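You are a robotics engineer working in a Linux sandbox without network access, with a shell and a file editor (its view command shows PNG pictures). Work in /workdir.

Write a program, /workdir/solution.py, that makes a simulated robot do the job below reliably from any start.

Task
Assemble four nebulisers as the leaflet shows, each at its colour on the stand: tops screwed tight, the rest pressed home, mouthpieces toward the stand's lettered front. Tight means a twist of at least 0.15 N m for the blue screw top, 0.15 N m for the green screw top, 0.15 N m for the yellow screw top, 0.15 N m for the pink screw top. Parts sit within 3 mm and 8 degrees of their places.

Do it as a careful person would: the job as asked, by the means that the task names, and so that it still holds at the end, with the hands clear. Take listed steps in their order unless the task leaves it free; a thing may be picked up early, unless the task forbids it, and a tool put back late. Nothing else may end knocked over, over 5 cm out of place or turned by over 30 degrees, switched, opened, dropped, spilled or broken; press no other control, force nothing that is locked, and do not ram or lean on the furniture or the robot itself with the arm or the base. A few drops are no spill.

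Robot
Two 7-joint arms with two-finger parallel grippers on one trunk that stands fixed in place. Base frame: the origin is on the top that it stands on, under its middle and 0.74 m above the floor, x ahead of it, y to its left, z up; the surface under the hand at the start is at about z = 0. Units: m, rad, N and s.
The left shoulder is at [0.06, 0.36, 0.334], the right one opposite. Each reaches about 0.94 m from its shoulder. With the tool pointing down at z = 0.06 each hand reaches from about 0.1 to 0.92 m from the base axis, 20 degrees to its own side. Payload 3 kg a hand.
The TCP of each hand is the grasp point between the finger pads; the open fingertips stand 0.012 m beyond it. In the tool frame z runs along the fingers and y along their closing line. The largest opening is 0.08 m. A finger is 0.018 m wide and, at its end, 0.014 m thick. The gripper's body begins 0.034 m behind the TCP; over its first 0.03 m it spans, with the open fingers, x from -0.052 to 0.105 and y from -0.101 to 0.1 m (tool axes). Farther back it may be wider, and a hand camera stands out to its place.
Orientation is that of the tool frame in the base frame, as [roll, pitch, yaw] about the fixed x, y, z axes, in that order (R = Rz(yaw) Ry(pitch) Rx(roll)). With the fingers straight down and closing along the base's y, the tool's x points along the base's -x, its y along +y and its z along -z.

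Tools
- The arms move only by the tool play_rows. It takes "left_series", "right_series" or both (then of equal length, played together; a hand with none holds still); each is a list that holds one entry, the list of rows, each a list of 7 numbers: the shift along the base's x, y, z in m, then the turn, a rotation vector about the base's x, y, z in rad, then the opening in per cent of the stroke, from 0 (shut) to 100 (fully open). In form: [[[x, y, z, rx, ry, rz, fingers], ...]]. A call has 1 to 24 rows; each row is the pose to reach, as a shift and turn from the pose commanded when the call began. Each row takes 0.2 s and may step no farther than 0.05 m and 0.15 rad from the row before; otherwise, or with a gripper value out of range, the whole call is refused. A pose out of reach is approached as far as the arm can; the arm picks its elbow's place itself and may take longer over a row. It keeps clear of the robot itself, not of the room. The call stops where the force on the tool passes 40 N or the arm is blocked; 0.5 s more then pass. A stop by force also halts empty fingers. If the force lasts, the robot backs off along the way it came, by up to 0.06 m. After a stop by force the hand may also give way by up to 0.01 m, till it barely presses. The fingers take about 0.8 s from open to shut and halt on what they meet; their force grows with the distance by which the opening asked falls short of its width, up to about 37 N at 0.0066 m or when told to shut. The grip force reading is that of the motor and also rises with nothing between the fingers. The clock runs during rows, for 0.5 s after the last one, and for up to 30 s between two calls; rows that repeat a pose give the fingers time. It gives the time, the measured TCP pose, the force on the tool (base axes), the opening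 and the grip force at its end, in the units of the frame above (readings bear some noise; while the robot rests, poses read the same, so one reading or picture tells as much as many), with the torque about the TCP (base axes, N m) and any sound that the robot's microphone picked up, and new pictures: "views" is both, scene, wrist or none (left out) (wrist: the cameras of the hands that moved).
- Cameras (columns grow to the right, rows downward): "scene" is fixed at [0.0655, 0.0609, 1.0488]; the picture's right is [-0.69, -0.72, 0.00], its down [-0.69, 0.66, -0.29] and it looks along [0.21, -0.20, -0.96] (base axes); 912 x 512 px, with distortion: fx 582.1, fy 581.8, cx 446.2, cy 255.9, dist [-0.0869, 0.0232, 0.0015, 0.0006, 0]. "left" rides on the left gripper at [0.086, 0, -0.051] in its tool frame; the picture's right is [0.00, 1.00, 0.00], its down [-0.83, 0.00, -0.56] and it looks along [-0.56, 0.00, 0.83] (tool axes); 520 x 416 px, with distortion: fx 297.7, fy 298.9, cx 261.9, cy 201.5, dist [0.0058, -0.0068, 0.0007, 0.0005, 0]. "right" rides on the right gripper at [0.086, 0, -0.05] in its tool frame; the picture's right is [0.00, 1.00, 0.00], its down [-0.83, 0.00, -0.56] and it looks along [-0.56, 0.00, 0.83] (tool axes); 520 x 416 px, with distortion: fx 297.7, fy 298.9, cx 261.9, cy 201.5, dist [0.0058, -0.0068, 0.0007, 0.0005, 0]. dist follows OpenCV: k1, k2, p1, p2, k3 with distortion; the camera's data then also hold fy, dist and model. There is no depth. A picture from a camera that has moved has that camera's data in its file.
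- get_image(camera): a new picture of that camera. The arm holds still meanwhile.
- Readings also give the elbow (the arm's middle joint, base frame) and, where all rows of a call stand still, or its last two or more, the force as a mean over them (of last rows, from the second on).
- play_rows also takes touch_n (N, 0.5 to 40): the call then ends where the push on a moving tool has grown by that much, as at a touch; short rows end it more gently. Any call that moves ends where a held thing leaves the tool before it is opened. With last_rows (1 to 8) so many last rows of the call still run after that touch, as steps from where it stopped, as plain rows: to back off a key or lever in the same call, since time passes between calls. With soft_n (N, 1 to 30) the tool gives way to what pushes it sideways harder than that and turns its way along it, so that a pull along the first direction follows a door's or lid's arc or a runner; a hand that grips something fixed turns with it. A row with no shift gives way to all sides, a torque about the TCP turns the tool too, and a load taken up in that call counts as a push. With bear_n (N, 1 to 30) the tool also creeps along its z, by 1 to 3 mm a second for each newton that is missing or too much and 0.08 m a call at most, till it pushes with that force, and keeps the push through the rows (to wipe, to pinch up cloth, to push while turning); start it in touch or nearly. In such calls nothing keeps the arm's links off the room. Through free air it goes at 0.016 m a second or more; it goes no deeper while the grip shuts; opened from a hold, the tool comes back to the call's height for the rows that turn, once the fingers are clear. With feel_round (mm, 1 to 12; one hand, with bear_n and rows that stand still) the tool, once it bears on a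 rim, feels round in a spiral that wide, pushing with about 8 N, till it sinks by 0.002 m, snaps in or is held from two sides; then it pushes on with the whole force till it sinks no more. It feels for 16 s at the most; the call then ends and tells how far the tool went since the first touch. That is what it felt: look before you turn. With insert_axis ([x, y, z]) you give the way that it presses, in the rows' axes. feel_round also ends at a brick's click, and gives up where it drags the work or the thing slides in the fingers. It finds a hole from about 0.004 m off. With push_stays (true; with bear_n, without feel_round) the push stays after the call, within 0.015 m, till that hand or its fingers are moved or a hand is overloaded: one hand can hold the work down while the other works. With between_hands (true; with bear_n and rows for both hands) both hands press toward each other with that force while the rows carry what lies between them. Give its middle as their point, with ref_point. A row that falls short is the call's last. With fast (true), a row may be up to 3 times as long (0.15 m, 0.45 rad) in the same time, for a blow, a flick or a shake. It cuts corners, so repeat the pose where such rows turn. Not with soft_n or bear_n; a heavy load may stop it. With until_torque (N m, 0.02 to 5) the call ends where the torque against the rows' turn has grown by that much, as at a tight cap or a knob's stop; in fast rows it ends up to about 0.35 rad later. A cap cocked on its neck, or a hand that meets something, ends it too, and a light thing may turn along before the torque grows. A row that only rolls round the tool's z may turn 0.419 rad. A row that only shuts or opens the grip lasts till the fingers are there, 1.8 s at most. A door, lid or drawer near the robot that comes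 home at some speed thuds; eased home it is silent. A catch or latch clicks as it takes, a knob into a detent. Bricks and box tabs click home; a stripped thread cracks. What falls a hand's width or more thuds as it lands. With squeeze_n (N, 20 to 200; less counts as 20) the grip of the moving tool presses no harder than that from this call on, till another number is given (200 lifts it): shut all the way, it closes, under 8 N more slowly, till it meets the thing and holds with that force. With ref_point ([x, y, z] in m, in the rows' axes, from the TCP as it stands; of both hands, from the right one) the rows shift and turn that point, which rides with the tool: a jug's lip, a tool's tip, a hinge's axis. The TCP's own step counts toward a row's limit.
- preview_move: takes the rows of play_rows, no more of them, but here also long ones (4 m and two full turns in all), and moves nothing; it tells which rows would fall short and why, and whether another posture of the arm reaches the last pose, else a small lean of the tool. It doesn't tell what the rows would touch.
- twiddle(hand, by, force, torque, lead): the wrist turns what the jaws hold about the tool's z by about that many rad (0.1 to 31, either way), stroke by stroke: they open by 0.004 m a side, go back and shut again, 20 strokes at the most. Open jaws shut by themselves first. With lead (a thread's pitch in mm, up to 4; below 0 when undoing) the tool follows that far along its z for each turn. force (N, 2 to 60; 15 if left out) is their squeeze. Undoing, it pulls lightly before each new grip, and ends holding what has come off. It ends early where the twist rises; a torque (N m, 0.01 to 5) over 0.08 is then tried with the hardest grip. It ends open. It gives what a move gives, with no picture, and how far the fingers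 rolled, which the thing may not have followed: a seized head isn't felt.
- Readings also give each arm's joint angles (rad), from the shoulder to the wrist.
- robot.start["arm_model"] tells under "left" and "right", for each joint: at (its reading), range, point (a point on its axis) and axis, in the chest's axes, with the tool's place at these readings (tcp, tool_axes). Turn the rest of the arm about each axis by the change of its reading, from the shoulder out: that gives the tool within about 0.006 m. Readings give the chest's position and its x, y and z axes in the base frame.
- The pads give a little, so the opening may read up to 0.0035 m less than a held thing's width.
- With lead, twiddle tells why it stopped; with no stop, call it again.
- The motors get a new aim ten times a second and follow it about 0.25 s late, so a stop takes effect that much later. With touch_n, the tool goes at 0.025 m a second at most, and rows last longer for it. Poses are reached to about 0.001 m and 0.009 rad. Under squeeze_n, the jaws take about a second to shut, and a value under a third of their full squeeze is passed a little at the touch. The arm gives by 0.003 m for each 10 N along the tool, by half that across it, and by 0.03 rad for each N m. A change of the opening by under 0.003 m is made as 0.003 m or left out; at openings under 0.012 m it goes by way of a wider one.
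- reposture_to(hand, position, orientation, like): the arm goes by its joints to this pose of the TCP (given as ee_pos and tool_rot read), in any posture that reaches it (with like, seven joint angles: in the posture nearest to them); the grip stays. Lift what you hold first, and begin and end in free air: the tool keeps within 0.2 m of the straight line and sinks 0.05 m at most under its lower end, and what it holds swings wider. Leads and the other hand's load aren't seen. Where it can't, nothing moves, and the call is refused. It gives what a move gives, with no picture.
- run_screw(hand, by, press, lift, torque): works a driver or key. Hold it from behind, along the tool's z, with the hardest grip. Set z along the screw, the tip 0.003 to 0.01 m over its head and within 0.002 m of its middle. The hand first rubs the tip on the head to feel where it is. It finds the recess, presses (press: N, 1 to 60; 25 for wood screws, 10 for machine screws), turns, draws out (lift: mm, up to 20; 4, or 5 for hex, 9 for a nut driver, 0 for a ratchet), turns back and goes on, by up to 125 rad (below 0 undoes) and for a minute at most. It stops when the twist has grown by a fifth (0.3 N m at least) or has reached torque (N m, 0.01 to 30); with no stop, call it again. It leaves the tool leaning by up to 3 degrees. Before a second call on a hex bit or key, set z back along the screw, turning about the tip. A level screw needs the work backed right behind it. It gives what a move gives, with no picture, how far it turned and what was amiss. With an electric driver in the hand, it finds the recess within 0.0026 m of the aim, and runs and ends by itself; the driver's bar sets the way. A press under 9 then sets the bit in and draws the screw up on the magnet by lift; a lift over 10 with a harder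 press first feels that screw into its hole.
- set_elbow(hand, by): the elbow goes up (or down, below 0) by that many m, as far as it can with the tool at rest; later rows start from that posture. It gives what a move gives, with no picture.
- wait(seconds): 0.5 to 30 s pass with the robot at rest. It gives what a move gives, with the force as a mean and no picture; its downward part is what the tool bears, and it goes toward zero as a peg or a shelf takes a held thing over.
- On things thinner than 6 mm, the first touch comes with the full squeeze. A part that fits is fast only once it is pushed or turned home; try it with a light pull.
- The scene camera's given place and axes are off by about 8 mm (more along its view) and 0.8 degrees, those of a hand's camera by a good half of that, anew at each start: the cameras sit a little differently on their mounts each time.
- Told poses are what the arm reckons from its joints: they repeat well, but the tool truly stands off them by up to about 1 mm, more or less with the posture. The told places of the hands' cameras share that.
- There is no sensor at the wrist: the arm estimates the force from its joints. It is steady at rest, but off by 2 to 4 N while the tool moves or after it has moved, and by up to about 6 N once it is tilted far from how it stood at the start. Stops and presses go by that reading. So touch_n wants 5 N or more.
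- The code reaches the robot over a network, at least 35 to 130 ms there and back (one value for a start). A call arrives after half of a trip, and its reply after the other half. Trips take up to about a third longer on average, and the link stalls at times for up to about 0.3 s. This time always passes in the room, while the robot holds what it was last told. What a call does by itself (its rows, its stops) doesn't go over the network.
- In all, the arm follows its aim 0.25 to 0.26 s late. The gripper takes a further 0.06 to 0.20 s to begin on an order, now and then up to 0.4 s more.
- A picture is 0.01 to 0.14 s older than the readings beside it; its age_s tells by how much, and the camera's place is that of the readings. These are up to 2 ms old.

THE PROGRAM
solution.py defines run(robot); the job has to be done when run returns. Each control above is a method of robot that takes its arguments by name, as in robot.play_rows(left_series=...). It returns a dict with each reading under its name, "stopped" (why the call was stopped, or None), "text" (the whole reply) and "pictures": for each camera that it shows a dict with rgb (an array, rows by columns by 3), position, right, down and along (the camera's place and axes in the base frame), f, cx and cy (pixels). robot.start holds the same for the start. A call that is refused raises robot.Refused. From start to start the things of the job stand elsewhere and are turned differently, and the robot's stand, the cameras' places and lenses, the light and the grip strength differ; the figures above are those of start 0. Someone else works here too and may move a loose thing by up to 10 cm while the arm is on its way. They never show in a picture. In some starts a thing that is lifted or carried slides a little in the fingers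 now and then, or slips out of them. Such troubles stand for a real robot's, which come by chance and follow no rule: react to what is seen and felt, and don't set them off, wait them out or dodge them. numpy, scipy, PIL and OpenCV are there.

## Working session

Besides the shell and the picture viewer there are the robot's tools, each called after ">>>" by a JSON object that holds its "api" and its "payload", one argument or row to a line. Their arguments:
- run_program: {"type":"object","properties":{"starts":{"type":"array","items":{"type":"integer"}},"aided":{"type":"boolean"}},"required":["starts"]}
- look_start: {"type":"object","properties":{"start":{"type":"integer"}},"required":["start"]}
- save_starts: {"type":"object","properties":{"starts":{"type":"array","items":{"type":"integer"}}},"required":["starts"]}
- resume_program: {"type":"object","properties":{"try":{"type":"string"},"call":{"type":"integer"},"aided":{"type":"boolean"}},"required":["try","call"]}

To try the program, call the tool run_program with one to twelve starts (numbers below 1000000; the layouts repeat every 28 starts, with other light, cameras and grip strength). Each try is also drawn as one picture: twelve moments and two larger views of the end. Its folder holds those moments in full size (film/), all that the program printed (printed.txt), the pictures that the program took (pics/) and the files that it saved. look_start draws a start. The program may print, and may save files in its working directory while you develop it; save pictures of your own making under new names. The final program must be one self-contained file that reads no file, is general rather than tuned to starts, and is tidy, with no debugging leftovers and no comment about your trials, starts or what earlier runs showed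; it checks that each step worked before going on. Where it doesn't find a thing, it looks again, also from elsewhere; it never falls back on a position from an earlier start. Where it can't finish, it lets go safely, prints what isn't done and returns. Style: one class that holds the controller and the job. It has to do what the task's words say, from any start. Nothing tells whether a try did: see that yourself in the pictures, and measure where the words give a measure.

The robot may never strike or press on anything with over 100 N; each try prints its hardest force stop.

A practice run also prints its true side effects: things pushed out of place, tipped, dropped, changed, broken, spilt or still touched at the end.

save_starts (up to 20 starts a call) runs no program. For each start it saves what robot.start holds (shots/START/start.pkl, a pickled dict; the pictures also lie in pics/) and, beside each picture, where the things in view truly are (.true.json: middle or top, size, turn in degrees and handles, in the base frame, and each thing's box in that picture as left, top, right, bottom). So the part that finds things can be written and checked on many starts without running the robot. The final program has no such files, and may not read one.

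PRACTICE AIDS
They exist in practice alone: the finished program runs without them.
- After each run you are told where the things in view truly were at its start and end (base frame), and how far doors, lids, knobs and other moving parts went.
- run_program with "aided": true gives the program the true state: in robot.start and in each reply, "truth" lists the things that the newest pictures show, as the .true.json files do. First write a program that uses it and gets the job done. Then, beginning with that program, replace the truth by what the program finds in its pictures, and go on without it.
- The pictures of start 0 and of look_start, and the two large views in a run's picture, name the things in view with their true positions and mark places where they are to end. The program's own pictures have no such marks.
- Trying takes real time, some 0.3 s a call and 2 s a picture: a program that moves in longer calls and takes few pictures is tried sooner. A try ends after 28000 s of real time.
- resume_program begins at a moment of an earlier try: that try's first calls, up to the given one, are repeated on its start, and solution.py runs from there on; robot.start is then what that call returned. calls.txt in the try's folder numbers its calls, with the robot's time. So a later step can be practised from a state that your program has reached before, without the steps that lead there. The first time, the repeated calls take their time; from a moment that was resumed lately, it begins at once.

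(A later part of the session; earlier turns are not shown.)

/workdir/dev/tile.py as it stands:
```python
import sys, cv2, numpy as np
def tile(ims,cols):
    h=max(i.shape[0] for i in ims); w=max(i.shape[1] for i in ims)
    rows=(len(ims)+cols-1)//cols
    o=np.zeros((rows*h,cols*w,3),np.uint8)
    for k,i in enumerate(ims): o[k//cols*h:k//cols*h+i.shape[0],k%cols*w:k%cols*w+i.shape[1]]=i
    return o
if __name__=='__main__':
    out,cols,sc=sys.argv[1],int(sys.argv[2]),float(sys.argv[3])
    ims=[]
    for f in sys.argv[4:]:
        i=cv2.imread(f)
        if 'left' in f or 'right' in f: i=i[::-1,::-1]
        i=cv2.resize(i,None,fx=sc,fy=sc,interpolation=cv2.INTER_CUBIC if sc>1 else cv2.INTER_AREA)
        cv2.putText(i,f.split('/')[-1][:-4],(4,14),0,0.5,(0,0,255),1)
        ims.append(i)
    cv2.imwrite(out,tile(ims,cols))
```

```bash
cd /workdir && ls runs/034_start30 runs/034_start31 && for s in 31; do echo == $s; grep -n "" runs/034_start$s/trace.txt | sed -n '1,400p' | awk -F: '{print}' | cut -c1-260 | tail -70; done
```

```text
runs/034_start30:
calls.txt
film
film.png
held.pkl
log00.pkl
log01.pkl
log02.pkl
log03.pkl
log04.pkl
log05.pkl
log06.pkl
log07.pkl
log08.pkl
log09.pkl
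pics
printed.txt
solution.py
states.pkl
trace.txt

runs/034_start31:
calls.txt
film
film.png
held.pkl
log00.pkl
log01.pkl
log02.pkl
log03.pkl
log04.pkl
pics
printed.txt
solution.py
states.pkl
trace.txt
== 31
41: 289  454.7   doubts [[382, -414, 21]] ['green cup [ 373.4 -432.5   21. ] tilt 89.6 yaw 15.4 sc 0.89/394']
42: 289  454.7 stock cpu 36 None stand [ 282.6 -100.2   21.4] tilt 0.0 yaw 2.9 sc 0.75/846 bay 0.483 -0.051 missing [] pcup:0.97 pmas:0.94 ycup:0.93 ymas:0.93 ptop:0.91 pval:0.90 gval:0.84 ytop:0.84 bmou:0.83 yval:0.82 bval:0.82 gtop:0.80 gmou:0.80 btop:0.77 g
43: 289  454.7 == cup green
44: 289  454.7   way None 
45: 289  454.7   way None 
46: 289  454.7 !! green cup: the part is out of reach
47: 326  514.9   doubts [[383, -413, 21]] ['green cup [ 392.1 -395.4   21.2] tilt 90.4 yaw -4.0 sc 0.91/224']
48: 338  546.7   doubts [[383, -414, 21]] ['green cup [ 391.9 -395.7   21.1] tilt 90.3 yaw -13.1 sc 0.89/408']
49: 338  546.7 stock cpu 37 None stand [ 282.4 -100.3   20.8] tilt 0.0 yaw 2.7 sc 0.89/936 bay 0.486 -0.051 missing [] ycup:0.97 pcup:0.97 pmas:0.93 ymas:0.91 ptop:0.88 pval:0.87 bmou:0.86 bval:0.84 gval:0.83 yval:0.83 ytop:0.82 btop:0.81 gmou:0.79 gtop:0.78 g
50: 338  546.7 == cup green
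51: 338  546.7   way None 
52: 338  546.7   way None 
53: 338  546.7 !! green cup: the part is out of reach
54: 374  605.0   doubts [[383, -415, 21]] ['green cup [ 373.6 -433.1   20.9] tilt 89.7 yaw -21.9 sc 0.87/194']
55: 386  640.0   doubts [[382, -414, 21]] ['green cup [ 373.4 -432.5   21. ] tilt 89.5 yaw 133.8 sc 0.85/394']
56: 386  640.0 stock cpu 38 None stand [ 282.7 -100.1   21.2] tilt 0.0 yaw 2.9 sc 0.74/847 bay 0.486 -0.051 missing [] ycup:0.96 pcup:0.96 pmas:0.93 ymas:0.92 pval:0.91 ptop:0.89 bmou:0.85 yval:0.85 ytop:0.84 gval:0.84 gmou:0.83 bval:0.80 gtop:0.80 btop:0.78 g
57: 386  640.0 == cup green
58: 386  640.0   way None 
59: 386  640.0   way None 
60: 386  640.0 !! green cup: the part is out of reach
61: 422  699.4   doubts [[382, -415, 21]] ['green cup [ 373.3 -432.9   20.9] tilt 89.5 yaw 148.0 sc 0.88/176']
62: 434  732.0   doubts [[382, -415, 21]] ['green cup [ 373.5 -432.6   20.9] tilt 89.5 yaw 143.5 sc 0.89/392']
63: 434  732.0 stock cpu 36 None stand [ 282.7 -100.4   21.4] tilt 0.0 yaw 2.9 sc 0.74/846 bay 0.486 -0.051 missing [] ycup:0.95 pmas:0.95 pcup:0.95 ymas:0.91 pval:0.90 ptop:0.89 bmou:0.85 yval:0.84 gmou:0.83 gval:0.83 ytop:0.82 gtop:0.80 btop:0.78 bval:0.78 g
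64: 434  732.0 == cup green
65: 434  732.0   way None 
66: 434  732.0   way None 
67: 434  732.0 !! green cup: the part is out of reach
68: 470  791.2   doubts [[382, -415, 21]] ['green cup [ 373.5 -433.1   21. ] tilt 90.1 yaw -30.1 sc 0.89/193']
69: 481  825.5   doubts [[382, -415, 21]] ['green cup [ 373.5 -432.6   21. ] tilt 89.8 yaw 95.4 sc 0.88/393']
70: 481  825.5 stock cpu 40 None stand [ 282.6 -100.2   21.3] tilt 0.0 yaw 2.9 sc 0.75/846 bay 0.492 -0.048 missing [] pcup:0.97 ycup:0.96 pmas:0.93 ymas:0.91 pval:0.90 ptop:0.89 bmou:0.85 gval:0.84 ytop:0.83 gtop:0.81 btop:0.81 gmou:0.80 yval:0.80 bval:0.78 g
71: 481  825.5 == cup green
72: 481  825.5   way None 
73: 481  825.5   way None 
74: 481  825.5 !! green cup: the part is out of reach
75: 518  886.2   doubts [[382, -415, 21]] ['green cup [ 373.3 -433.1   20.9] tilt 89.4 yaw 146.1 sc 0.93/173']
76: 530  920.0   doubts [[382, -414, 21]] ['green cup [ 373.5 -432.5   21. ] tilt 89.5 yaw 64.0 sc 0.91/390']
77: 530  920.0 stock cpu 38 None stand [ 282.6 -100.2   21.3] tilt 0.0 yaw 2.9 sc 0.74/846 bay 0.483 -0.051 missing [] pcup:0.95 ycup:0.95 pmas:0.94 ymas:0.91 pval:0.90 ptop:0.90 bmou:0.89 gmou:0.85 gval:0.84 yval:0.83 ytop:0.83 gtop:0.80 bval:0.79 btop:0.78 g
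78: 530  920.0 == cup green
79: 530  920.0   way None 
80: 530  920.0   way None 
81: 530  920.0 !! green cup: the part is out of reach
82: 567  981.6   doubts [[383, -414, 21]] ['green cup [ 392.  -396.5   21. ] tilt 89.7 yaw -45.1 sc 0.89/194']
83: 579  999.6   doubts [[382, -414, 21]] ['green cup [ 373.5 -432.5   21. ] tilt 89.2 yaw 77.7 sc 0.88/393']
84: 579  999.6 stock cpu 78 None stand [ 282.7 -100.2   21.4] tilt 0.0 yaw 2.9 sc 0.76/842 bay 0.486 -0.051 missing [] pcup:0.98 ycup:0.94 pmas:0.93 ymas:0.92 pval:0.89 ptop:0.88 gval:0.85 bmou:0.85 gmou:0.84 ytop:0.83 yval:0.83 bval:0.81 gtop:0.80 btop:0.75 g
85: 579  999.6 == cup green
86: 579  999.6   way None 
87: 579  999.6   way None 
88: 579  999.6 !! green cup: the part is out of reach
89: 615 1110.5   doubts [[383, -415, 21]] ['green cup [ 373.6 -433.1   20.9] tilt 88.8 yaw 58.2 sc 0.89/175']
90: 627 1146.8   doubts [[382, -415, 21]] ['green cup [ 373.4 -432.8   20.9] tilt 89.4 yaw 143.3 sc 0.85/392']
91: 627 1146.8 stock cpu 64 None stand [ 282.5 -100.3   21.4] tilt 0.0 yaw 2.9 sc 0.76/846 bay 0.486 -0.051 missing [] pcup:0.96 ycup:0.95 pmas:0.94 ymas:0.93 pval:0.91 ptop:0.90 bmou:0.85 gval:0.85 ytop:0.82 gtop:0.81 gmou:0.80 yval:0.77 bval:0.77 btop:0.76 g
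92: 627 1146.8 == cup green
93: 627 1146.8   way None 
94: 627 1146.8   way None 
95: 627 1146.8 !! green cup: the part is out of reach
96: 663 1218.5   doubts [[382, -415, 21]] ['green cup [ 373.3 -432.9   21. ] tilt 89.1 yaw 80.0 sc 0.85/175']
97: 674 1252.7   doubts [[383, -414, 21]] ['green cup [ 391.7 -396.2   21. ] tilt 90.1 yaw -18.9 sc 0.89/394']
98: 674 1252.7 stock cpu 33 None stand [ 282.7 -100.2   21.5] tilt 0.0 yaw 3.0 sc 0.73/840 bay 0.492 -0.051 missing [] ycup:0.95 pcup:0.94 pmas:0.94 ymas:0.92 ptop:0.90 pval:0.89 bmou:0.87 gval:0.86 ytop:0.83 yval:0.82 gmou:0.82 gtop:0.81 bval:0.79 btop:0.76 g
99: 674 1252.7 == cup green
100: 674 1252.7   way None 
101: 674 1252.7   way None 
102: 674 1252.7 !! green cup: the part is out of reach
103: 710 1321.1   doubts [[383, -415, 21]] ['green cup [ 373.5 -433.1   21. ] tilt 90.1 yaw 160.1 sc 0.88/192']
104: 722 1356.2   doubts [[382, -414, 21]] ['green cup [ 373.5 -432.5   21. ] tilt 89.3 yaw -2.1 sc 0.89/390']
105: 722 1356.2 stock cpu 34 None stand [ 282.6 -100.3   21.3] tilt 0.0 yaw 2.9 sc 0.74/840 bay 0.483 -0.051 missing [] ycup:0.97 pcup:0.97 pmas:0.95 ymas:0.92 gmou:0.90 ptop:0.90 pval:0.89 bmou:0.86 ytop:0.85 gval:0.82 gtop:0.80 bval:0.79 yval:0.79 btop:0.78 
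106: 722 1356.2 == cup green
107: 722 1356.2   way None 
108: 722 1356.2   way None 
109: 722 1356.2 !! green cup: the part is out of reach
110: 723 1378.3 !! not done: green cup, yellow cup, pink cup, blue cone, green cone, yellow cone, pink cone, blue top, green top, yellow top, pink top, blue valve, green valve, yellow valve, pink valve, blue mouthpiece, green mouthpiece, yellow mask, pink mask
```

```bash
cd /workdir && cat dev/off.py; cat dev/res.py; cat build.sh
```

```text
"""offline harness"""
import pickle, sys, glob, time, os
sys.path.insert(0,'/workdir/dev')
from tile import tile
def source():
    parts=sorted(glob.glob('/workdir/src/*.py'))
    s=''
    for f in parts:
        if os.path.basename(f).startswith('20_') and not os.path.exists('/workdir/src/10_init.py'):
            s+='''
class Nebulisers:
    def __init__(self, robot):
        self.robot, self.now, self.sounds, self.held = robot, robot.start, "", None
        self.limits = {h: np.array(robot.start["arm_model"][h]["range"]).T for h in SIDE}
        self.opening = {h: STROKE for h in SIDE}
        self.rest = {h: np.array([-0.9, -0.35, 0, 2.5, 0, 1.0, -0.8]) for h in SIDE}
        self.casts = {h: [np.ones(3)] for h in SIDE}
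        self.lens = {h: np.zeros(10) for h in SIDE}
        self.parts=[]; self.stand=None; self.fixtures=np.zeros((0,4))
'''
        s+=open(f).read()
    return s
open('/workdir/dev/_all.py','w').write(source())
exec(compile(source(),'/workdir/dev/_all.py','exec'))
np.set_printoptions(precision=2,suppress=True,linewidth=200)
class Fake:
    def __init__(s,start=1): s.start=pickle.load(open(f'/workdir/shots/{start}/start.pkl','rb'))
    def get_image(s,camera): return s.r
def mkview(n,hand,r):
    n.robot.r=r; n.now={**n.now,**r}; v=n.look(hand); v.rgb=r['pictures'][hand]['rgb']; return v
def draw(n,v,things,crop=None,sc=3,half=40,others=()):
    im=cv2.resize(np.ascontiguousarray(v.rgb[:,:,::-1]),None,fx=sc,fy=sc,interpolation=cv2.INTER_CUBIC)
    for t in things:
        _,sp,_,_=n.outline(v,t,n.covers(v,t,others))
        for u in (sp+.5)*sc-.5: cv2.circle(im,(int(round(u[0])),int(round(u[1]))),0 if sc<3 else 1,(0,0,255) if t.colour!='pink' else (0,255,255),-1)
    if crop is not None:
        c=n.project(v,crop)*sc
        im=cv2.getRectSubPix(im,(2*half*sc,2*half*sc),(float(round(c[0]))+.5,float(round(c[1]))+.5))
    return np.ascontiguousarray(im[::-1,::-1])
import zlib
def logs(run):
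    L=[pickle.load(open(f,'rb')) for f in sorted(glob.glob(f'/workdir/runs/{run}/log*.pkl'))]
    return [p for l in L for p in l[0]],L[0][1]
def load(run,call=None):
    """controller state at the last fit_part start before call, and the run's pictures"""
    pics,lens=logs(run); S=pickle.load(open(f'/workdir/runs/{run}/states.pkl','rb'))
    n=Nebulisers(Fake(int(run.split('start')[1])%28)); n.lens=lens
    if call is not None:
        c=max(k for k in S if k<=call); vars(n).update(pickle.loads(zlib.decompress(S[c][0]))); n.now={**n.now,**S[c][1]}
    return n,{c:(h,r) for c,tag,h,r in pics}
def view(n,P,c): return mkview(n,*P[c])
def show(ims,out,cols=3):
    ims=list(ims)
    while len(ims)%cols: ims.append(ims[0]*0)
    cv2.imwrite('/workdir/dev/'+out,np.vstack([np.hstack(ims[i:i+cols]) for i in range(0,len(ims),cols)]))
def D(x): return '%s %s %s tilt %.1f yaw %.1f sc %.2f/%d' % (x.colour, x.kind, x.p * 1000, np.degrees(tilt_of(x)), np.degrees(np.arctan2(x.R[1, 0], x.R[0, 0])), getattr(x, 'score', 0), getattr(x, 'seen', 0))
def state(run,call):
    S=pickle.load(open(f'/workdir/runs/{run}/states.pkl','rb'))
    n=Nebulisers(Fake(int(run.split('start')[1])%28))
    c=max(k for k in S if k<=call); vars(n).update(pickle.loads(zlib.decompress(S[c][0]))); n.now={**n.now,**S[c][1]}
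    n.bumps=np.zeros((0,4))
    if n.bay.doubt>0.1: n.furnish(0.487,{0:-.14,7:-.048,13:-.042,25:-.04}.get(int(run.split('start')[1])%28,0.05),0.015)
    return n
def topview(n,marks=(),sc=900):
    im=np.full((int(.72*sc),int(1.5*sc),3),255,np.uint8)
    px=lambda p:(int((0.7-p[1])*sc),int((0.68-p[0])*sc))
    for g in GRID[n.level]: cv2.circle(im,px(g),1,(200,255,200),-1)
    for b in n.room(): cv2.circle(im,px(b),max(1,int(b[3]*sc)),(int(min(255,b[2]*1500)),0,0),1)
    for s in SHOULDER.values(): cv2.circle(im,px(s),int(.075*sc),(0,0,0),2)
    for m in marks: cv2.circle(im,px(m),5,(0,0,255),-1)
    return im
"""usage: res.py run_folder call [steps to stop after] -> builds solution.py that resumes with the saved state"""
import sys, pickle, base64, subprocess
S=pickle.load(open(f'/workdir/runs/{sys.argv[1]}/states.pkl','rb')); c=int(sys.argv[2])
blob=base64.b64encode(S[c][0]).decode()
extra=f"""
def _setup(n):
    vars(n).update(_pk.loads(_z.decompress(_b.b64decode('{blob}'))))
    n.robot.count = {c}
    Nebulisers.wake = lambda n: None
"""
if len(sys.argv)>3: extra+=f"STEPS_ALL = list(STEPS); _STOP = {sys.argv[3]}\n"
if len(sys.argv)>4: extra+=open(sys.argv[4]).read()
open('/tmp/extra.py','w').write(extra)
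subprocess.run(['/workdir/build.sh','dev','/tmp/extra.py'])
#!/bin/bash
# usage: build.sh [dev [extra.py]]
cd /workdir
cat src/*.py > solution.py
if [ "$1" = dev ]; then cat dev/wrap.py $2 >> solution.py; fi
python -m py_compile solution.py && wc -l solution.py
```

```bash
cd /workdir && sed -n '22,42p' runs/034_start31/trace.txt | cut -c1-250; echo; echo ==32; grep -n "DROP" runs/034_start32/trace.txt; tail -75 runs/034_start32/trace.txt | cut -c1-230
```

```text
 159  241.9   press True proud -0.4
 162  246.7 == cup blue
 163  246.7   sight_stand True None stand [281.4 -99.1  21.3] tilt 0.0 yaw 2.7 sc 0.96/119
 163  246.7   judge blue cup [ 169.2 -104.3   22.8] tilt 1.3 yaw 2.7 sc 0.95/120 off [0.2 0.1 1.5] truth-est [-0.3 -1.2  0. ] z [0.022, 0.063] yaw 156.0 tilt 0
 163  246.7 == cup green
 163  246.7   way way right lean 0.00 cost 2.1+1.3 take [ 354.4 -334.5   33. ] put [ 243.9 -100.9   52.3] 
 174  266.0   refit off 1.7 green cup [ 355.6 -335.6    3.5] tilt 0.0 yaw -0.0 sc 0.94/120 truth-est [-0.6  0.6  1.4] z [0.004, 0.045] yaw -90.0 tilt 0
 176  267.2   refit off 0.0 green cup [ 355.6 -335.6    3.5] tilt 0.0 yaw -0.0 sc 0.93/118 truth-est [-0.6  0.6  1.4] z [0.004, 0.045] yaw -90.0 tilt 0
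 182  275.2   grip True green cup [-0.  -0.  30.5] tilt 180.0 yaw 149.7 sc 0.95/146 w 0.0359
 183  276.6    > play_rows r [] [ 355.5 -335.   103.5] F [0.4, -1.1, -0.6] w 0.0 q7 -0.16 {'stopped': 'stopped in row 4 (right hand): the held thing left the tool', 'stopped in row 4 (right hand)': 'the held thing left the tool'}
 183  276.6 !! green cup: a part slipped out of the fingers
 219  317.5   doubts [[383, -415, 21]] ['green cup [ 373.6 -432.9   21. ] tilt 89.8 yaw 125.3 sc 0.91/196']
 231  350.2   doubts [[383, -415, 21]] ['green cup [ 373.6 -432.6   21. ] tilt 89.5 yaw 130.3 sc 0.88/393']
 231  350.2 stock cpu 36 None stand [ 282.6 -100.1   21.4] tilt 0.0 yaw 2.9 sc 0.75/839 bay 0.483 -0.051 missing [] pcup:0.95 ycup:0.95 pmas:0.94 pval:0.92 ymas:0.91 ptop:0.90 bmou:0.86 ytop:0.85 gval:0.84 yval:0.81 bval:0.81 gmou:0.81 gtop:0.79 btop
 231  350.2 == cup green
 231  350.2   way None 
 231  350.2   way None 
 231  350.2 !! green cup: the part is out of reach
 268  410.1   doubts [[382, -415, 21], [99, -461, 22]] ['green cup [ 373.4 -433.1   21.1] tilt 90.3 yaw 158.0 sc 0.87/175', 'white cone [  99.2 -460.8    3. ] tilt 0.0 yaw -0.0 sc 0.60/133']
 289  454.7   doubts [[382, -414, 21]] ['green cup [ 373.4 -432.5   21. ] tilt 89.6 yaw 15.4 sc 0.89/394']
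 289  454.7 stock cpu 36 None stand [ 282.6 -100.2   21.4] tilt 0.0 yaw 2.9 sc 0.75/846 bay 0.483 -0.051 missing [] pcup:0.97 pmas:0.94 ycup:0.93 ymas:0.93 ptop:0.91 pval:0.90 gval:0.84 ytop:0.84 bmou:0.83 yval:0.82 bval:0.82 gtop:0.80 gmou:0.80 btop

==32
8:  98  162.8 DROP plain blue cup [333.6 373.7 112.2] tilt 0.1 yaw 0.0 sc 0.93/268
170: 467  749.4 DROP tilt green top [ 430.1 -302.3  100.2] tilt 38.0 yaw -5.5 sc 0.85/229
1221 2323.6   refit off 0.8 green top [ 363.9 -293.    29.4] tilt 113.8 yaw -70.5 sc 0.80/125 truth-est [ 0.9 -0.3  0.7] z [-0.015, 0.058] yaw -131.0 tilt 112
1221 2323.6   set_down None 
1221 2323.6 == top green
1221 2323.6   way None cpu 10
1221 2323.6   way way right lean 0.00 cost 1.5+1.0 take [ 360.4 -286.5   29.2] put [ 438.  -252.1   26.1] 
1233 2360.1   refit off 0.5 green top [ 364.5 -293.2   29.4] tilt 113.1 yaw -67.3 sc 0.85/125 truth-est [0.9 0.2 0.5] z [-0.015, 0.058] yaw -131.0 tilt 112
1235 2361.7   refit off 0.2 green top [ 364.3 -293.1   29.5] tilt 113.7 yaw -67.0 sc 0.86/120 truth-est [1.  0.1 0.6] z [-0.015, 0.058] yaw -131.0 tilt 112
1237 2367.8   grip True green top [ 7.2  0.1 -0.5] tilt 66.5 yaw 7.0 sc 0.88/560 w 0.0429
1241 2374.1   in_hand px 3.3 sc 0.94/77 mid [-11.4  -0.1   7.6] -> [-11.1   0.1   7. ] tilt 113.8 -> 113.8 truth (array([-10.8,  -1. ,   7.3]), 112)
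1243 2380.2    > play_rows r ['touch_n'] [ 438.6 -252.5   29.5] F [-2.0, 0.2, 0.7] w 0.0429 q7 -2.69 {'stopped': 'stopped in row 17 (right hand): touch', 'stopped in row 17 (right hand)': 'touch'}
1247 2385.8   refit off 0.7 green top [ 445.1 -252.3   29.4] tilt 114.9 yaw -6.8 sc 0.82/120 truth-est [ 1.2 -0.2  1.2] z [-0.015, 0.058] yaw -72.0 tilt 112
1247 2385.8   set_down None 
1247 2385.8 == top green
1247 2385.8   way None cpu 7
1247 2385.8   way way right lean 0.00 cost 0.7+0.9 take [ 437.9 -252.1   29. ] put [ 438.  -251.9   26.6] 
1255 2409.1   refit off 2.4 green top [ 446.8 -252.1   31. ] tilt 114.6 yaw -10.0 sc 0.82/167 truth-est [-0.4 -0.4 -0.6] z [-0.015, 0.058] yaw -72.0 tilt 112
1257 2410.3   refit off 0.1 green top [ 446.8 -252.2   31.1] tilt 115.0 yaw -11.7 sc 0.83/178 truth-est [-0.4 -0.4 -0.6] z [-0.015, 0.058] yaw -72.0 tilt 112
1260 2418.0   grip True green top [-7.5  0.1 -0.5] tilt 65.0 yaw -170.8 sc 0.88/560 w 0.0429
1264 2423.4   in_hand px 3.2 sc 0.76/139 mid [10.9 -0.2  8. ] -> [11.4  0.1  8.2] tilt 114.9 -> 113.7 truth (array([12.3, -0.1,  8.9]), 112)
1266 2429.4    > play_rows r ['touch_n'] [ 360.6 -286.    30.4] F [-0.9, -1.2, 1.6] w 0.0429 q7 1.38 {'stopped': 'stopped in row 16 (right hand): touch', 'stopped in row 16 (right hand)': 'touch'}
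1270 2434.7   refit off 2.0 green top [ 364.3 -291.2   31.8] tilt 115.5 yaw -66.4 sc 0.78/174 truth-est [-0.7 -0.3 -1.1] z [-0.015, 0.058] yaw -129.0 tilt 112
1270 2434.7   set_down None 
1270 2434.7 == top green
1270 2434.7   way None cpu 10
1270 2434.7   way way left lean -0.25 cost 3.6+1.7 take [ 360.5 -285.1   38.7] put [ 151.5 -102.1   34.2] 
1281 2468.5   refit off 1.4 green top [ 364.  -291.7   29.9] tilt 114.0 yaw -67.1 sc 0.73/163 truth-est [-0.5 -0.1  0.3] z [-0.015, 0.058] yaw -129.0 tilt 112
1283 2470.0   refit off 0.4 green top [ 364.1 -291.9   29.6] tilt 114.1 yaw -66.1 sc 0.76/180 truth-est [-0.6 -0.   0.7] z [-0.015, 0.058] yaw -129.0 tilt 112
1289 2480.4   grip True green top [-4.4  0.   8.9] tilt 80.2 yaw -164.0 sc 0.88/560 w 0.0425
1294 2489.5   in_hand px 4.3 sc 0.84/160 mid [15.5 -0.  12.3] -> [14.6  0.3 12.7] tilt 115.5 -> 114.5 truth (array([16.9, -0.3, 12.7]), 113)
1296 2496.0    > play_rows l ['touch_n'] [ 151.2 -102.6   33.9] F [1.7, -0.1, 1.3] w 0.0425 q7 -2.31 {'stopped': 'stopped in row 19 (left hand): touch', 'stopped in row 19 (left hand)': 'touch'}
1300 2501.2   refit off 3.5 green top [145.5 -99.4  27.4] tilt 117.6 yaw 143.9 sc 0.71/169 truth-est [ 0.8 -0.8 -0. ] z [-0.019, 0.054] yaw 81.0 tilt 112
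1300 2501.2   set_down None 
1300 2501.2 == top green
1300 2501.2   way None cpu 8
1300 2501.2   way way left lean 0.25 cost 2.9+1.0 take [ 151.7 -102.8   34. ] put [ 152.  -101.9   35. ] 
1308 2524.9   refit off 1.4 green top [145.8 -99.2  24.6] tilt 112.0 yaw 139.7 sc 0.80/132 truth-est [-0.2 -0.5  0.9] z [-0.019, 0.054] yaw 81.0 tilt 112
1310 2526.4   refit off 0.3 green top [145.9 -99.   25. ] tilt 112.2 yaw 138.7 sc 0.85/126 truth-est [-0.2 -0.7  0.7] z [-0.019, 0.054] yaw 81.0 tilt 112
1315 2535.6   grip True green top [ 4.9 -0.   8.3] tilt 82.4 yaw 29.3 sc 0.88/560 w 0.0425
1320 2543.5   in_hand px 2.6 sc 0.76/114 mid [-15.2   0.   11. ] -> [-15.4   0.1  10.5] tilt 117.5 -> 117.4 truth (array([-15.8,   0.2,  10.5]), 117)
1322 2550.3    > play_rows l ['touch_n'] [248.6 534.5  34.5] F [0.3, 0.3, 1.4] w 0.0425 q7 -0.25 {'stopped': 'stopped in row 19 (left hand): touch', 'stopped in row 19 (left hand)': 'touch'}
1326 2555.3   refit off 2.7 green top [241.4 530.1  27.1] tilt 112.5 yaw -161.0 sc 0.82/136 truth-est [ 0.4  0.5 -1.3] z [-0.019, 0.054] yaw 141.0 tilt 112
1326 2555.3   set_down None 
1326 2555.3 == top green
1326 2555.3   way None cpu 5
1326 2555.3   way way left lean -0.25 cost 4.0+1.6 take [247.8 533.8  28.8] put [247.3 533.9  27.7] 
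1334 2585.3   refit off 1.5 green top [241.5 529.8  26.5] tilt 115.1 yaw -161.6 sc 0.68/165 truth-est [0.7 0.9 0.1] z [-0.019, 0.054] yaw 141.0 tilt 112
1336 2586.8   refit off 0.3 green top [241.6 529.8  26.1] tilt 114.5 yaw -162.4 sc 0.59/180 truth-est [0.6 0.9 0.3] z [-0.019, 0.054] yaw 141.0 tilt 112
1338 2592.8   grip True green top [-7.4  0.1  3.9] tilt 79.8 yaw -153.1 sc 0.88/560 w 0.0429
1343 2602.6   in_hand px 7.7 sc 0.80/138 mid [12.6 -0.2  7.4] -> [11.8 -0.1  6.7] tilt 112.5 -> 110.7 truth (array([12.5,  0.2,  7.6]), 110)
1346 2605.6   in_hand px 1.7 sc 0.80/139 mid [11.8 -0.1  6.7] -> [11.5  0.1  7. ] tilt 112.6 -> 112.1 truth (array([13.2,  0.4,  6.5]), 112)
1348 2611.7    > play_rows l ['touch_n'] [ 349.1 -285.3   31.4] F [0.3, 2.0, 1.5] w 0.0429 q7 -1.07 {'stopped': 'stopped in row 17 (left hand): touch', 'stopped in row 17 (left hand)': 'touch'}
1352 2616.8   refit off 3.6 green top [ 343.9 -295.1   28.5] tilt 117.3 yaw -130.6 sc 0.67/167 truth-est [2.4 3.4 2.8] z [-0.015, 0.058] yaw 170.0 tilt 112
1352 2616.8   set_down None 
1352 2616.8 == top green
1352 2616.8   way None cpu 9
1352 2616.8   way way right lean 0.00 cost 2.5+2.2 take [ 347.3 -288.9   27.8] put [ 347.9 -286.2   27.6] 
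1364 2649.3   refit off 3.8 green top [ 345.3 -293.2   30.5] tilt 115.4 yaw -134.2 sc 0.84/170 truth-est [0.6 1.3 0.2] z [-0.015, 0.058] yaw 170.0 tilt 112
1366 2650.6   refit off 0.2 green top [ 345.3 -293.2   30.7] tilt 116.1 yaw -132.3 sc 0.85/178 truth-est [0.7 1.4 0.2] z [-0.015, 0.058] yaw 170.0 tilt 112
1369 2658.0   grip True green top [-7.3  0.  -1. ] tilt 64.1 yaw -167.2 sc 0.88/560 w 0.0425
1374 2668.3   in_hand px 2.8 sc 0.80/134 mid [10.9 -0.   7.8] -> [11.5  0.1  7.7] tilt 117.2 -> 115.9 truth (array([12.2,  0.4,  8.7]), 113)
1376 2674.9    > play_rows r ['touch_n'] [156.5 -97.5  26.2] F [0.1, 0.2, 0.7] w 0.0425 q7 -2.78 {'stopped': 'stopped in row 19 (right hand): touch', 'stopped in row 19 (right hand)': 'touch'}
1380 2680.1   refit off 3.2 green top [152.7 -91.4  28.1] tilt 117.5 yaw 108.8 sc 0.83/175 truth-est [ 0.1 -1.2 -0.7] z [-0.019, 0.054] yaw 51.0 tilt 112
1380 2680.1   set_down None 
1380 2680.1 == top green
1380 2680.1   way None cpu 9
1380 2680.1   way way right lean 0.25 cost 4.6+1.6 take [156.4 -97.5  34.7] put [388.3 -30.2  35. ] 
1390 2715.0   refit off 1.8 green top [153.2 -91.5  25. ] tilt 112.2 yaw 107.2 sc 0.86/133 truth-est [-0.8 -0.5  0.6] z [-0.019, 0.054] yaw 51.0 tilt 112
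1392 2716.5   refit off 0.3 green top [153.2 -91.4  25.3] tilt 112.3 yaw 109.4 sc 0.91/126 truth-est [-0.8 -0.5  0.4] z [-0.019, 0.054] yaw 51.0 tilt 112
1397 2725.8   grip True green top [4.3 0.  8.7] tilt 82.0 yaw 28.2 sc 0.88/560 w 0.0425
1398       REFUSED reposture_to right [0.389, -0.03, 0.095] [0.14, 0.3, 0.48, 2.52, -1.46, 0.15, -1.66] from [0.36, 0.14, 0.49, 2.71, -2.49, -0.29, -1.9] it found no way there; nothing moved
1402 2732.7   in_hand px 3.4 sc 0.85/91 mid [-15.8  -0.1  11.5] -> [-15.7   0.   11. ] tilt 117.7 -> 118.1 truth (array([-15.7,  -0.8,  11.2]), 117)
1404 2739.5    > play_rows r ['touch_n'] [388.6 -30.5  34.5] F [-0.1, -0.3, 1.2] w 0.0425 q7 -1.32 {'stopped': 'stopped in row 20 (right hand): touch', 'stopped in row 20 (right hand)': 'touch'}
1408 2744.5   refit off 2.4 green top [395.5 -26.5  27.9] tilt 114.4 yaw 21.3 sc 0.73/134 truth-est [-0.3  0.4 -1.6] z [-0.019, 0.054] yaw -41.0 tilt 112
1408 2744.5   set_down None 
1408 2744.5 !! not done: green top, yellow top, pink top, blue valve, green valve, yellow valve, pink valve, blue mouthpiece, green mouthpiece, yellow mask, pink mask
```

```bash
cd /workdir && for s in 43 48; do echo == $s; grep -n "DROP" runs/034_start$s/trace.txt;  done; tail -42 runs/034_start43/trace.txt | cut -c1-200; echo; tail -40 runs/034_start48/trace.txt | cut -c1-200
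```

```text
== 43
134: 301  505.5 DROP plain white cone [ 346.8 -439.2   89.9] tilt 0.2 yaw -0.2 sc 0.66/177
330: 806 1615.1 DROP plain pink valve [305.7 153.   77.3] tilt 0.1 yaw 0.0 sc 0.85/271
374: 934 1835.4 DROP tilt green mouthpiece [ 273.8 -249.9   90.6] tilt 31.6 yaw -89.8 sc 0.83/261
== 48
117: 328  492.1 DROP tilt white cone [ 426.8 -388.3   99.1] tilt 33.8 yaw 2.7 sc 0.81/162
1680 3349.1 == mouthpiece green
1680 3349.1   way None cpu 4
1680 3349.1   way way right lean 0.00 cost 0.8+1.0 take [ 387.9 -311.5   26.6] put [ 387.2 -313.    22.5] 
1688 3375.1   refit off 2.3 green mouthpiece [ 391.2 -317.9   29.7] tilt 134.0 yaw 39.9 sc 0.93/124 truth-est [ 1.1 -0.6 -0. ] z [-0.018, 0.051] yaw 40.0 tilt 135
1690 3376.5   refit off 0.2 green mouthpiece [ 391.1 -317.8   29.7] tilt 134.3 yaw 40.0 sc 0.89/136 truth-est [ 1.1 -0.7  0.1] z [-0.018, 0.051] yaw 40.0 tilt 135
1692 3381.5   grip True green mouthpiece [ 8.   0.1 -4.6] tilt 45.7 yaw -99.6 sc 0.94/482 w 0.0248
1696 3386.8   in_hand px 4.4 sc 0.76/127 mid [-15.5   1.7   8.2] -> [-15.7   2.7   7.9] tilt 131.6 -> 131.6 truth (array([-14.3,   1.5,   8.1]), 132)
1698 3393.1    > play_rows r ['touch_n'] [ 371.4 -314.2   24.5] F [-1.8, -1.5, -1.0] w 0.0248 q7 -1.20 {'stopped': 'stopped in row 17 (right hand): touch', 'head pan, tilt': '[-0.204, 1.061]', 'stoppe
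1702 3398.3   refit off 1.9 green mouthpiece [ 367.4 -319.    30. ] tilt 135.0 yaw -20.4 sc 0.93/123 truth-est [ 0.1 -0.9  0.1] z [-0.018, 0.051] yaw -22.0 tilt 135
1702 3398.3   set_down None 
1702 3398.3 == mouthpiece green
1702 3398.3   way None 
1702 3398.3   way way right lean 0.00 cost 2.3+1.8 take [ 373.  -310.    27.9] put [ 379.8 -312.7   25.6] cpu 5
1710 3421.9   refit off 2.0 green mouthpiece [ 367.1 -320.9   30.5] tilt 135.4 yaw -21.3 sc 0.80/161 truth-est [ 0.4  1.1 -0.3] z [-0.018, 0.051] yaw -22.0 tilt 135
1712 3423.5   refit off 0.3 green mouthpiece [ 367.1 -320.8   30.7] tilt 135.2 yaw -21.4 sc 0.90/172 truth-est [ 0.4  0.9 -0.5] z [-0.018, 0.051] yaw -22.0 tilt 135
1718 3433.8   grip True green mouthpiece [-10.9   0.2  -2. ] tilt 44.7 yaw 78.4 sc 0.94/482 w 0.0245
1722 3440.1   in_hand px 1.6 sc 0.76/139 mid [12.3 -2.3 11.2] -> [12.6 -2.2 11. ] tilt 134.9 -> 135.2 truth (array([13.3, -2.5, 11.9]), 135)
1724 3446.3    > play_rows r ['touch_n'] [ 379.9 -313.1   28.3] F [1.2, -1.8, 0.1] w 0.0245 q7 1.72 {'stopped': 'stopped in row 17 (right hand): touch', 'head pan, tilt': '[-0.204, 1.061]', 'stopped i
1728 3451.8   refit off 3.1 green mouthpiece [ 380.1 -323.1   31.8] tilt 131.6 yaw 10.5 sc 0.91/170 truth-est [ 0.3 -0.9 -3.2] z [-0.018, 0.051] yaw 12.0 tilt 135
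1728 3451.8   set_down None 
1728 3451.8 == mouthpiece green
1728 3451.8   way None cpu 5
1728 3451.8   way way right lean 0.00 cost 1.0+0.9 take [ 379.8 -311.9   27.9] put [ 379.4 -312.8   22.8] 
1736 3476.0   refit off 3.4 green mouthpiece [ 380.  -322.1   29.8] tilt 134.6 yaw 12.0 sc 0.87/125 truth-est [ 0.6 -1.2  0.2] z [-0.018, 0.051] yaw 12.0 tilt 135
1738 3478.1   refit off 0.4 green mouthpiece [ 380.1 -321.9   29.5] tilt 134.9 yaw 12.2 sc 0.93/138 truth-est [ 0.5 -1.3  0.5] z [-0.018, 0.051] yaw 12.0 tilt 135
1744 3488.0   grip True green mouthpiece [11.2  0.1 -4.8] tilt 45.4 yaw -99.5 sc 0.94/482 w 0.0248
1748 3494.4   in_hand px 4.5 sc 0.94/119 mid [-12.3   1.7   8.1] -> [-12.8   1.8   7.6] tilt 131.9 -> 131.3 truth (array([-11. ,   1.5,   8. ]), 132)
1750 3500.6    > play_rows r ['touch_n'] [ 388.5 -292.7   24.6] F [-0.4, -1.9, 0.3] w 0.0248 q7 -3.10 {'stopped': 'stopped in row 17 (right hand): touch', 'head pan, tilt': '[-0.204, 1.061]', 'stopped
1754 3506.1   refit off 4.9 green mouthpiece [ 394.9 -290.2   28.1] tilt 133.8 yaw 128.0 sc 0.93/125 truth-est [2.2 1.7 1.6] z [-0.018, 0.051] yaw 128.0 tilt 135
1754 3506.1   set_down None 
1754 3506.1 == mouthpiece green
1754 3506.1   way None cpu 4
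1754 3506.1   way way right lean 0.00 cost 0.9+0.8 take [ 385.2 -295.1   20.7] put [ 388.2 -292.1   20. ] 
1762 3529.6   refit off 3.5 green mouthpiece [ 396.6 -288.3   30.8] tilt 135.8 yaw 128.1 sc 0.84/165 truth-est [-0.  -0.2 -0.4] z [-0.018, 0.051] yaw 128.0 tilt 135
1764 3530.8   refit off 0.4 green mouthpiece [ 397.1 -288.1   30.6] tilt 134.6 yaw 127.5 sc 0.90/172 truth-est [-0.2 -0.3 -0.7] z [-0.018, 0.051] yaw 128.0 tilt 135
1768 3538.7   grip True green mouthpiece [-10.7   0.2  -7.7] tilt 45.2 yaw 79.0 sc 0.94/482 w 0.0250
1773 3546.5   in_hand px 5.9 sc 0.67/142 mid [12.6 -2.1  5.3] -> [12.9 -1.4  5.2] tilt 133.9 -> 133.3 truth (array([12.7, -1. ,  5.8]), 133)
1776 3549.5   in_hand px 0.6 sc 0.71/143 mid [12.9 -1.4  5.2] -> [13.1 -1.4  5.1] tilt 133.8 -> 133.5 truth (array([13. , -1.1,  5.9]), 133)
1778 3555.8    > play_rows r ['touch_n'] [342.  209.4  22.6] F [-2.1, -2.6, 1.6] w 0.0248 q7 -1.32 {'stopped': 'stopped in row 17 (right hand): touch', 'head pan, tilt': '[-0.204, 1.061]', 'stopped in
1782 3561.0   refit off 3.6 green mouthpiece [330.1 214.6  27.9] tilt 134.2 yaw -111.0 sc 0.75/170 truth-est [ 2.7 -0.3  1.8] z [-0.018, 0.051] yaw -110.0 tilt 135
1782 3561.0   set_down None 
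1782 3561.0 !! not done: green mouthpiece, yellow mask, pink mask

 526 1016.0   way way right lean 0.93 cost 74.3+8.7 take [ 307.4 -499.8   22.4] put [393.6 132.   26.9] cpu 4
 527 1025.9    no route right [0.44, -0.17, 0.22, 2.84, 0.63, 0.4, 1.58] [1.52, 0.99, -1.36, 2.85, -2.23, -0.04, 0.69]
 527 1025.9   grip False  w 0.0250
 527 1025.9 == cone pink
 527 1025.9   way way right lean 0.93 cost 77.3+8.7 take [ 307.4 -499.8   22.4] put [393.6 132.   26.9] cpu 37
 528 1056.8    no route right [0.44, -0.17, 0.22, 2.84, 0.63, 0.4, 1.58] [1.52, 0.99, -1.36, 2.85, -2.23, -0.04, 0.69]
 528 1056.8   grip False  w 0.0250
 528 1056.8 == cone pink
 528 1056.8   way way right lean 0.93 cost 80.3+8.7 take [ 307.4 -499.8   22.4] put [393.6 132.   26.9] cpu 5
 529 1063.9    no route right [0.44, -0.17, 0.22, 2.84, 0.63, 0.4, 1.58] [1.52, 0.99, -1.36, 2.85, -2.23, -0.04, 0.69]
 529 1063.9   grip False  w 0.0250
 529 1063.9 == cone pink
 529 1063.9   way way right lean 0.93 cost 83.3+8.7 take [ 307.4 -499.8   22.4] put [393.6 132.   26.9] cpu 5
 530 1071.3    no route right [0.44, -0.17, 0.22, 2.84, 0.63, 0.4, 1.58] [1.52, 0.99, -1.36, 2.85, -2.23, -0.04, 0.69]
 530 1071.3   grip False  w 0.0250
 530 1071.3 == cone pink
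 530 1071.3   way way right lean 0.93 cost 86.3+8.7 take [ 307.4 -499.8   22.4] put [393.6 132.   26.9] cpu 5
 531 1078.9    no route right [0.44, -0.17, 0.22, 2.84, 0.63, 0.4, 1.58] [1.52, 0.99, -1.36, 2.85, -2.23, -0.04, 0.69]
 531 1078.9   grip False  w 0.0250
 531 1078.9 == cone pink
 531 1078.9   way way right lean 0.93 cost 89.3+8.7 take [ 307.4 -499.8   22.4] put [393.6 132.   26.9] cpu 5
 532 1085.8    no route right [0.44, -0.17, 0.22, 2.84, 0.63, 0.4, 1.58] [1.52, 0.99, -1.36, 2.85, -2.23, -0.04, 0.69]
 532 1085.8   grip False  w 0.0250
 532 1085.8 == cone pink
 532 1085.8   way way right lean 0.93 cost 92.3+8.7 take [ 307.4 -499.8   22.4] put [393.6 132.   26.9] cpu 5
 533 1093.2    no route right [0.44, -0.17, 0.22, 2.84, 0.63, 0.4, 1.58] [1.52, 0.99, -1.36, 2.85, -2.23, -0.04, 0.69]
 533 1093.2   grip False  w 0.0250
 533 1093.2 == cone pink
 533 1093.2   way way right lean 0.93 cost 95.3+8.7 take [ 307.4 -499.8   22.4] put [393.6 132.   26.9] cpu 5
 534 1100.0    no route right [0.44, -0.17, 0.22, 2.84, 0.63, 0.4, 1.58] [1.52, 0.99, -1.36, 2.85, -2.23, -0.04, 0.69]
 534 1100.0   grip False  w 0.0250
 534 1100.0 == cone pink
 534 1100.0   way way right lean 0.93 cost 98.3+8.7 take [ 307.4 -499.8   22.4] put [393.6 132.   26.9] cpu 5
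 535 1108.1    no route right [0.44, -0.17, 0.22, 2.84, 0.63, 0.4, 1.58] [1.52, 0.99, -1.36, 2.85, -2.23, -0.04, 0.69]
 535 1108.1   grip False  w 0.0250
 535 1108.1 == cone pink
 535 1108.1   way way right lean 0.93 cost 101.3+8.7 take [ 307.4 -499.8   22.4] put [393.6 132.   26.9] cpu 5
 536 1115.7    no route right [0.44, -0.17, 0.22, 2.84, 0.63, 0.4, 1.58] [1.52, 0.99, -1.36, 2.85, -2.23, -0.04, 0.69]
 536 1115.7   grip False  w 0.0250
 536 1115.7 !! not done: pink cone, blue top, green top, yellow top, pink top, blue valve, green valve, yellow valve, pink valve, blue mouthpiece, green mouthpiece, yellow mask, pink mask
```

```bash
cd /workdir && for d in runs/0[12][0-9]_start* runs/03*_start*; do t=$d/trace.txt; [ -f $t ] && { c=$(grep -c "left the tool" $t); l=$(tail -1 $t | awk '{print $1,$2}'); [ $c -gt 0 ] && echo $d $c $l; }; done; ls -d runs/*_start* | wc -l; for d in runs/*_start*; do t=$d/trace.txt; [ -f $t ] && tail -1 $t | awk '{print $2}'; done | awk '$1>900{n++} END{print n}'
```

```text
runs/026_start1 1 317 609.8
runs/027_start1 1 944 1385.7
runs/033_start35 1 1010 1640.2
runs/033_start49 1 1238 1900.1
runs/034_start31 1 723 1378.3
runs/034_start51 1 646 1035.9
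72
31
```

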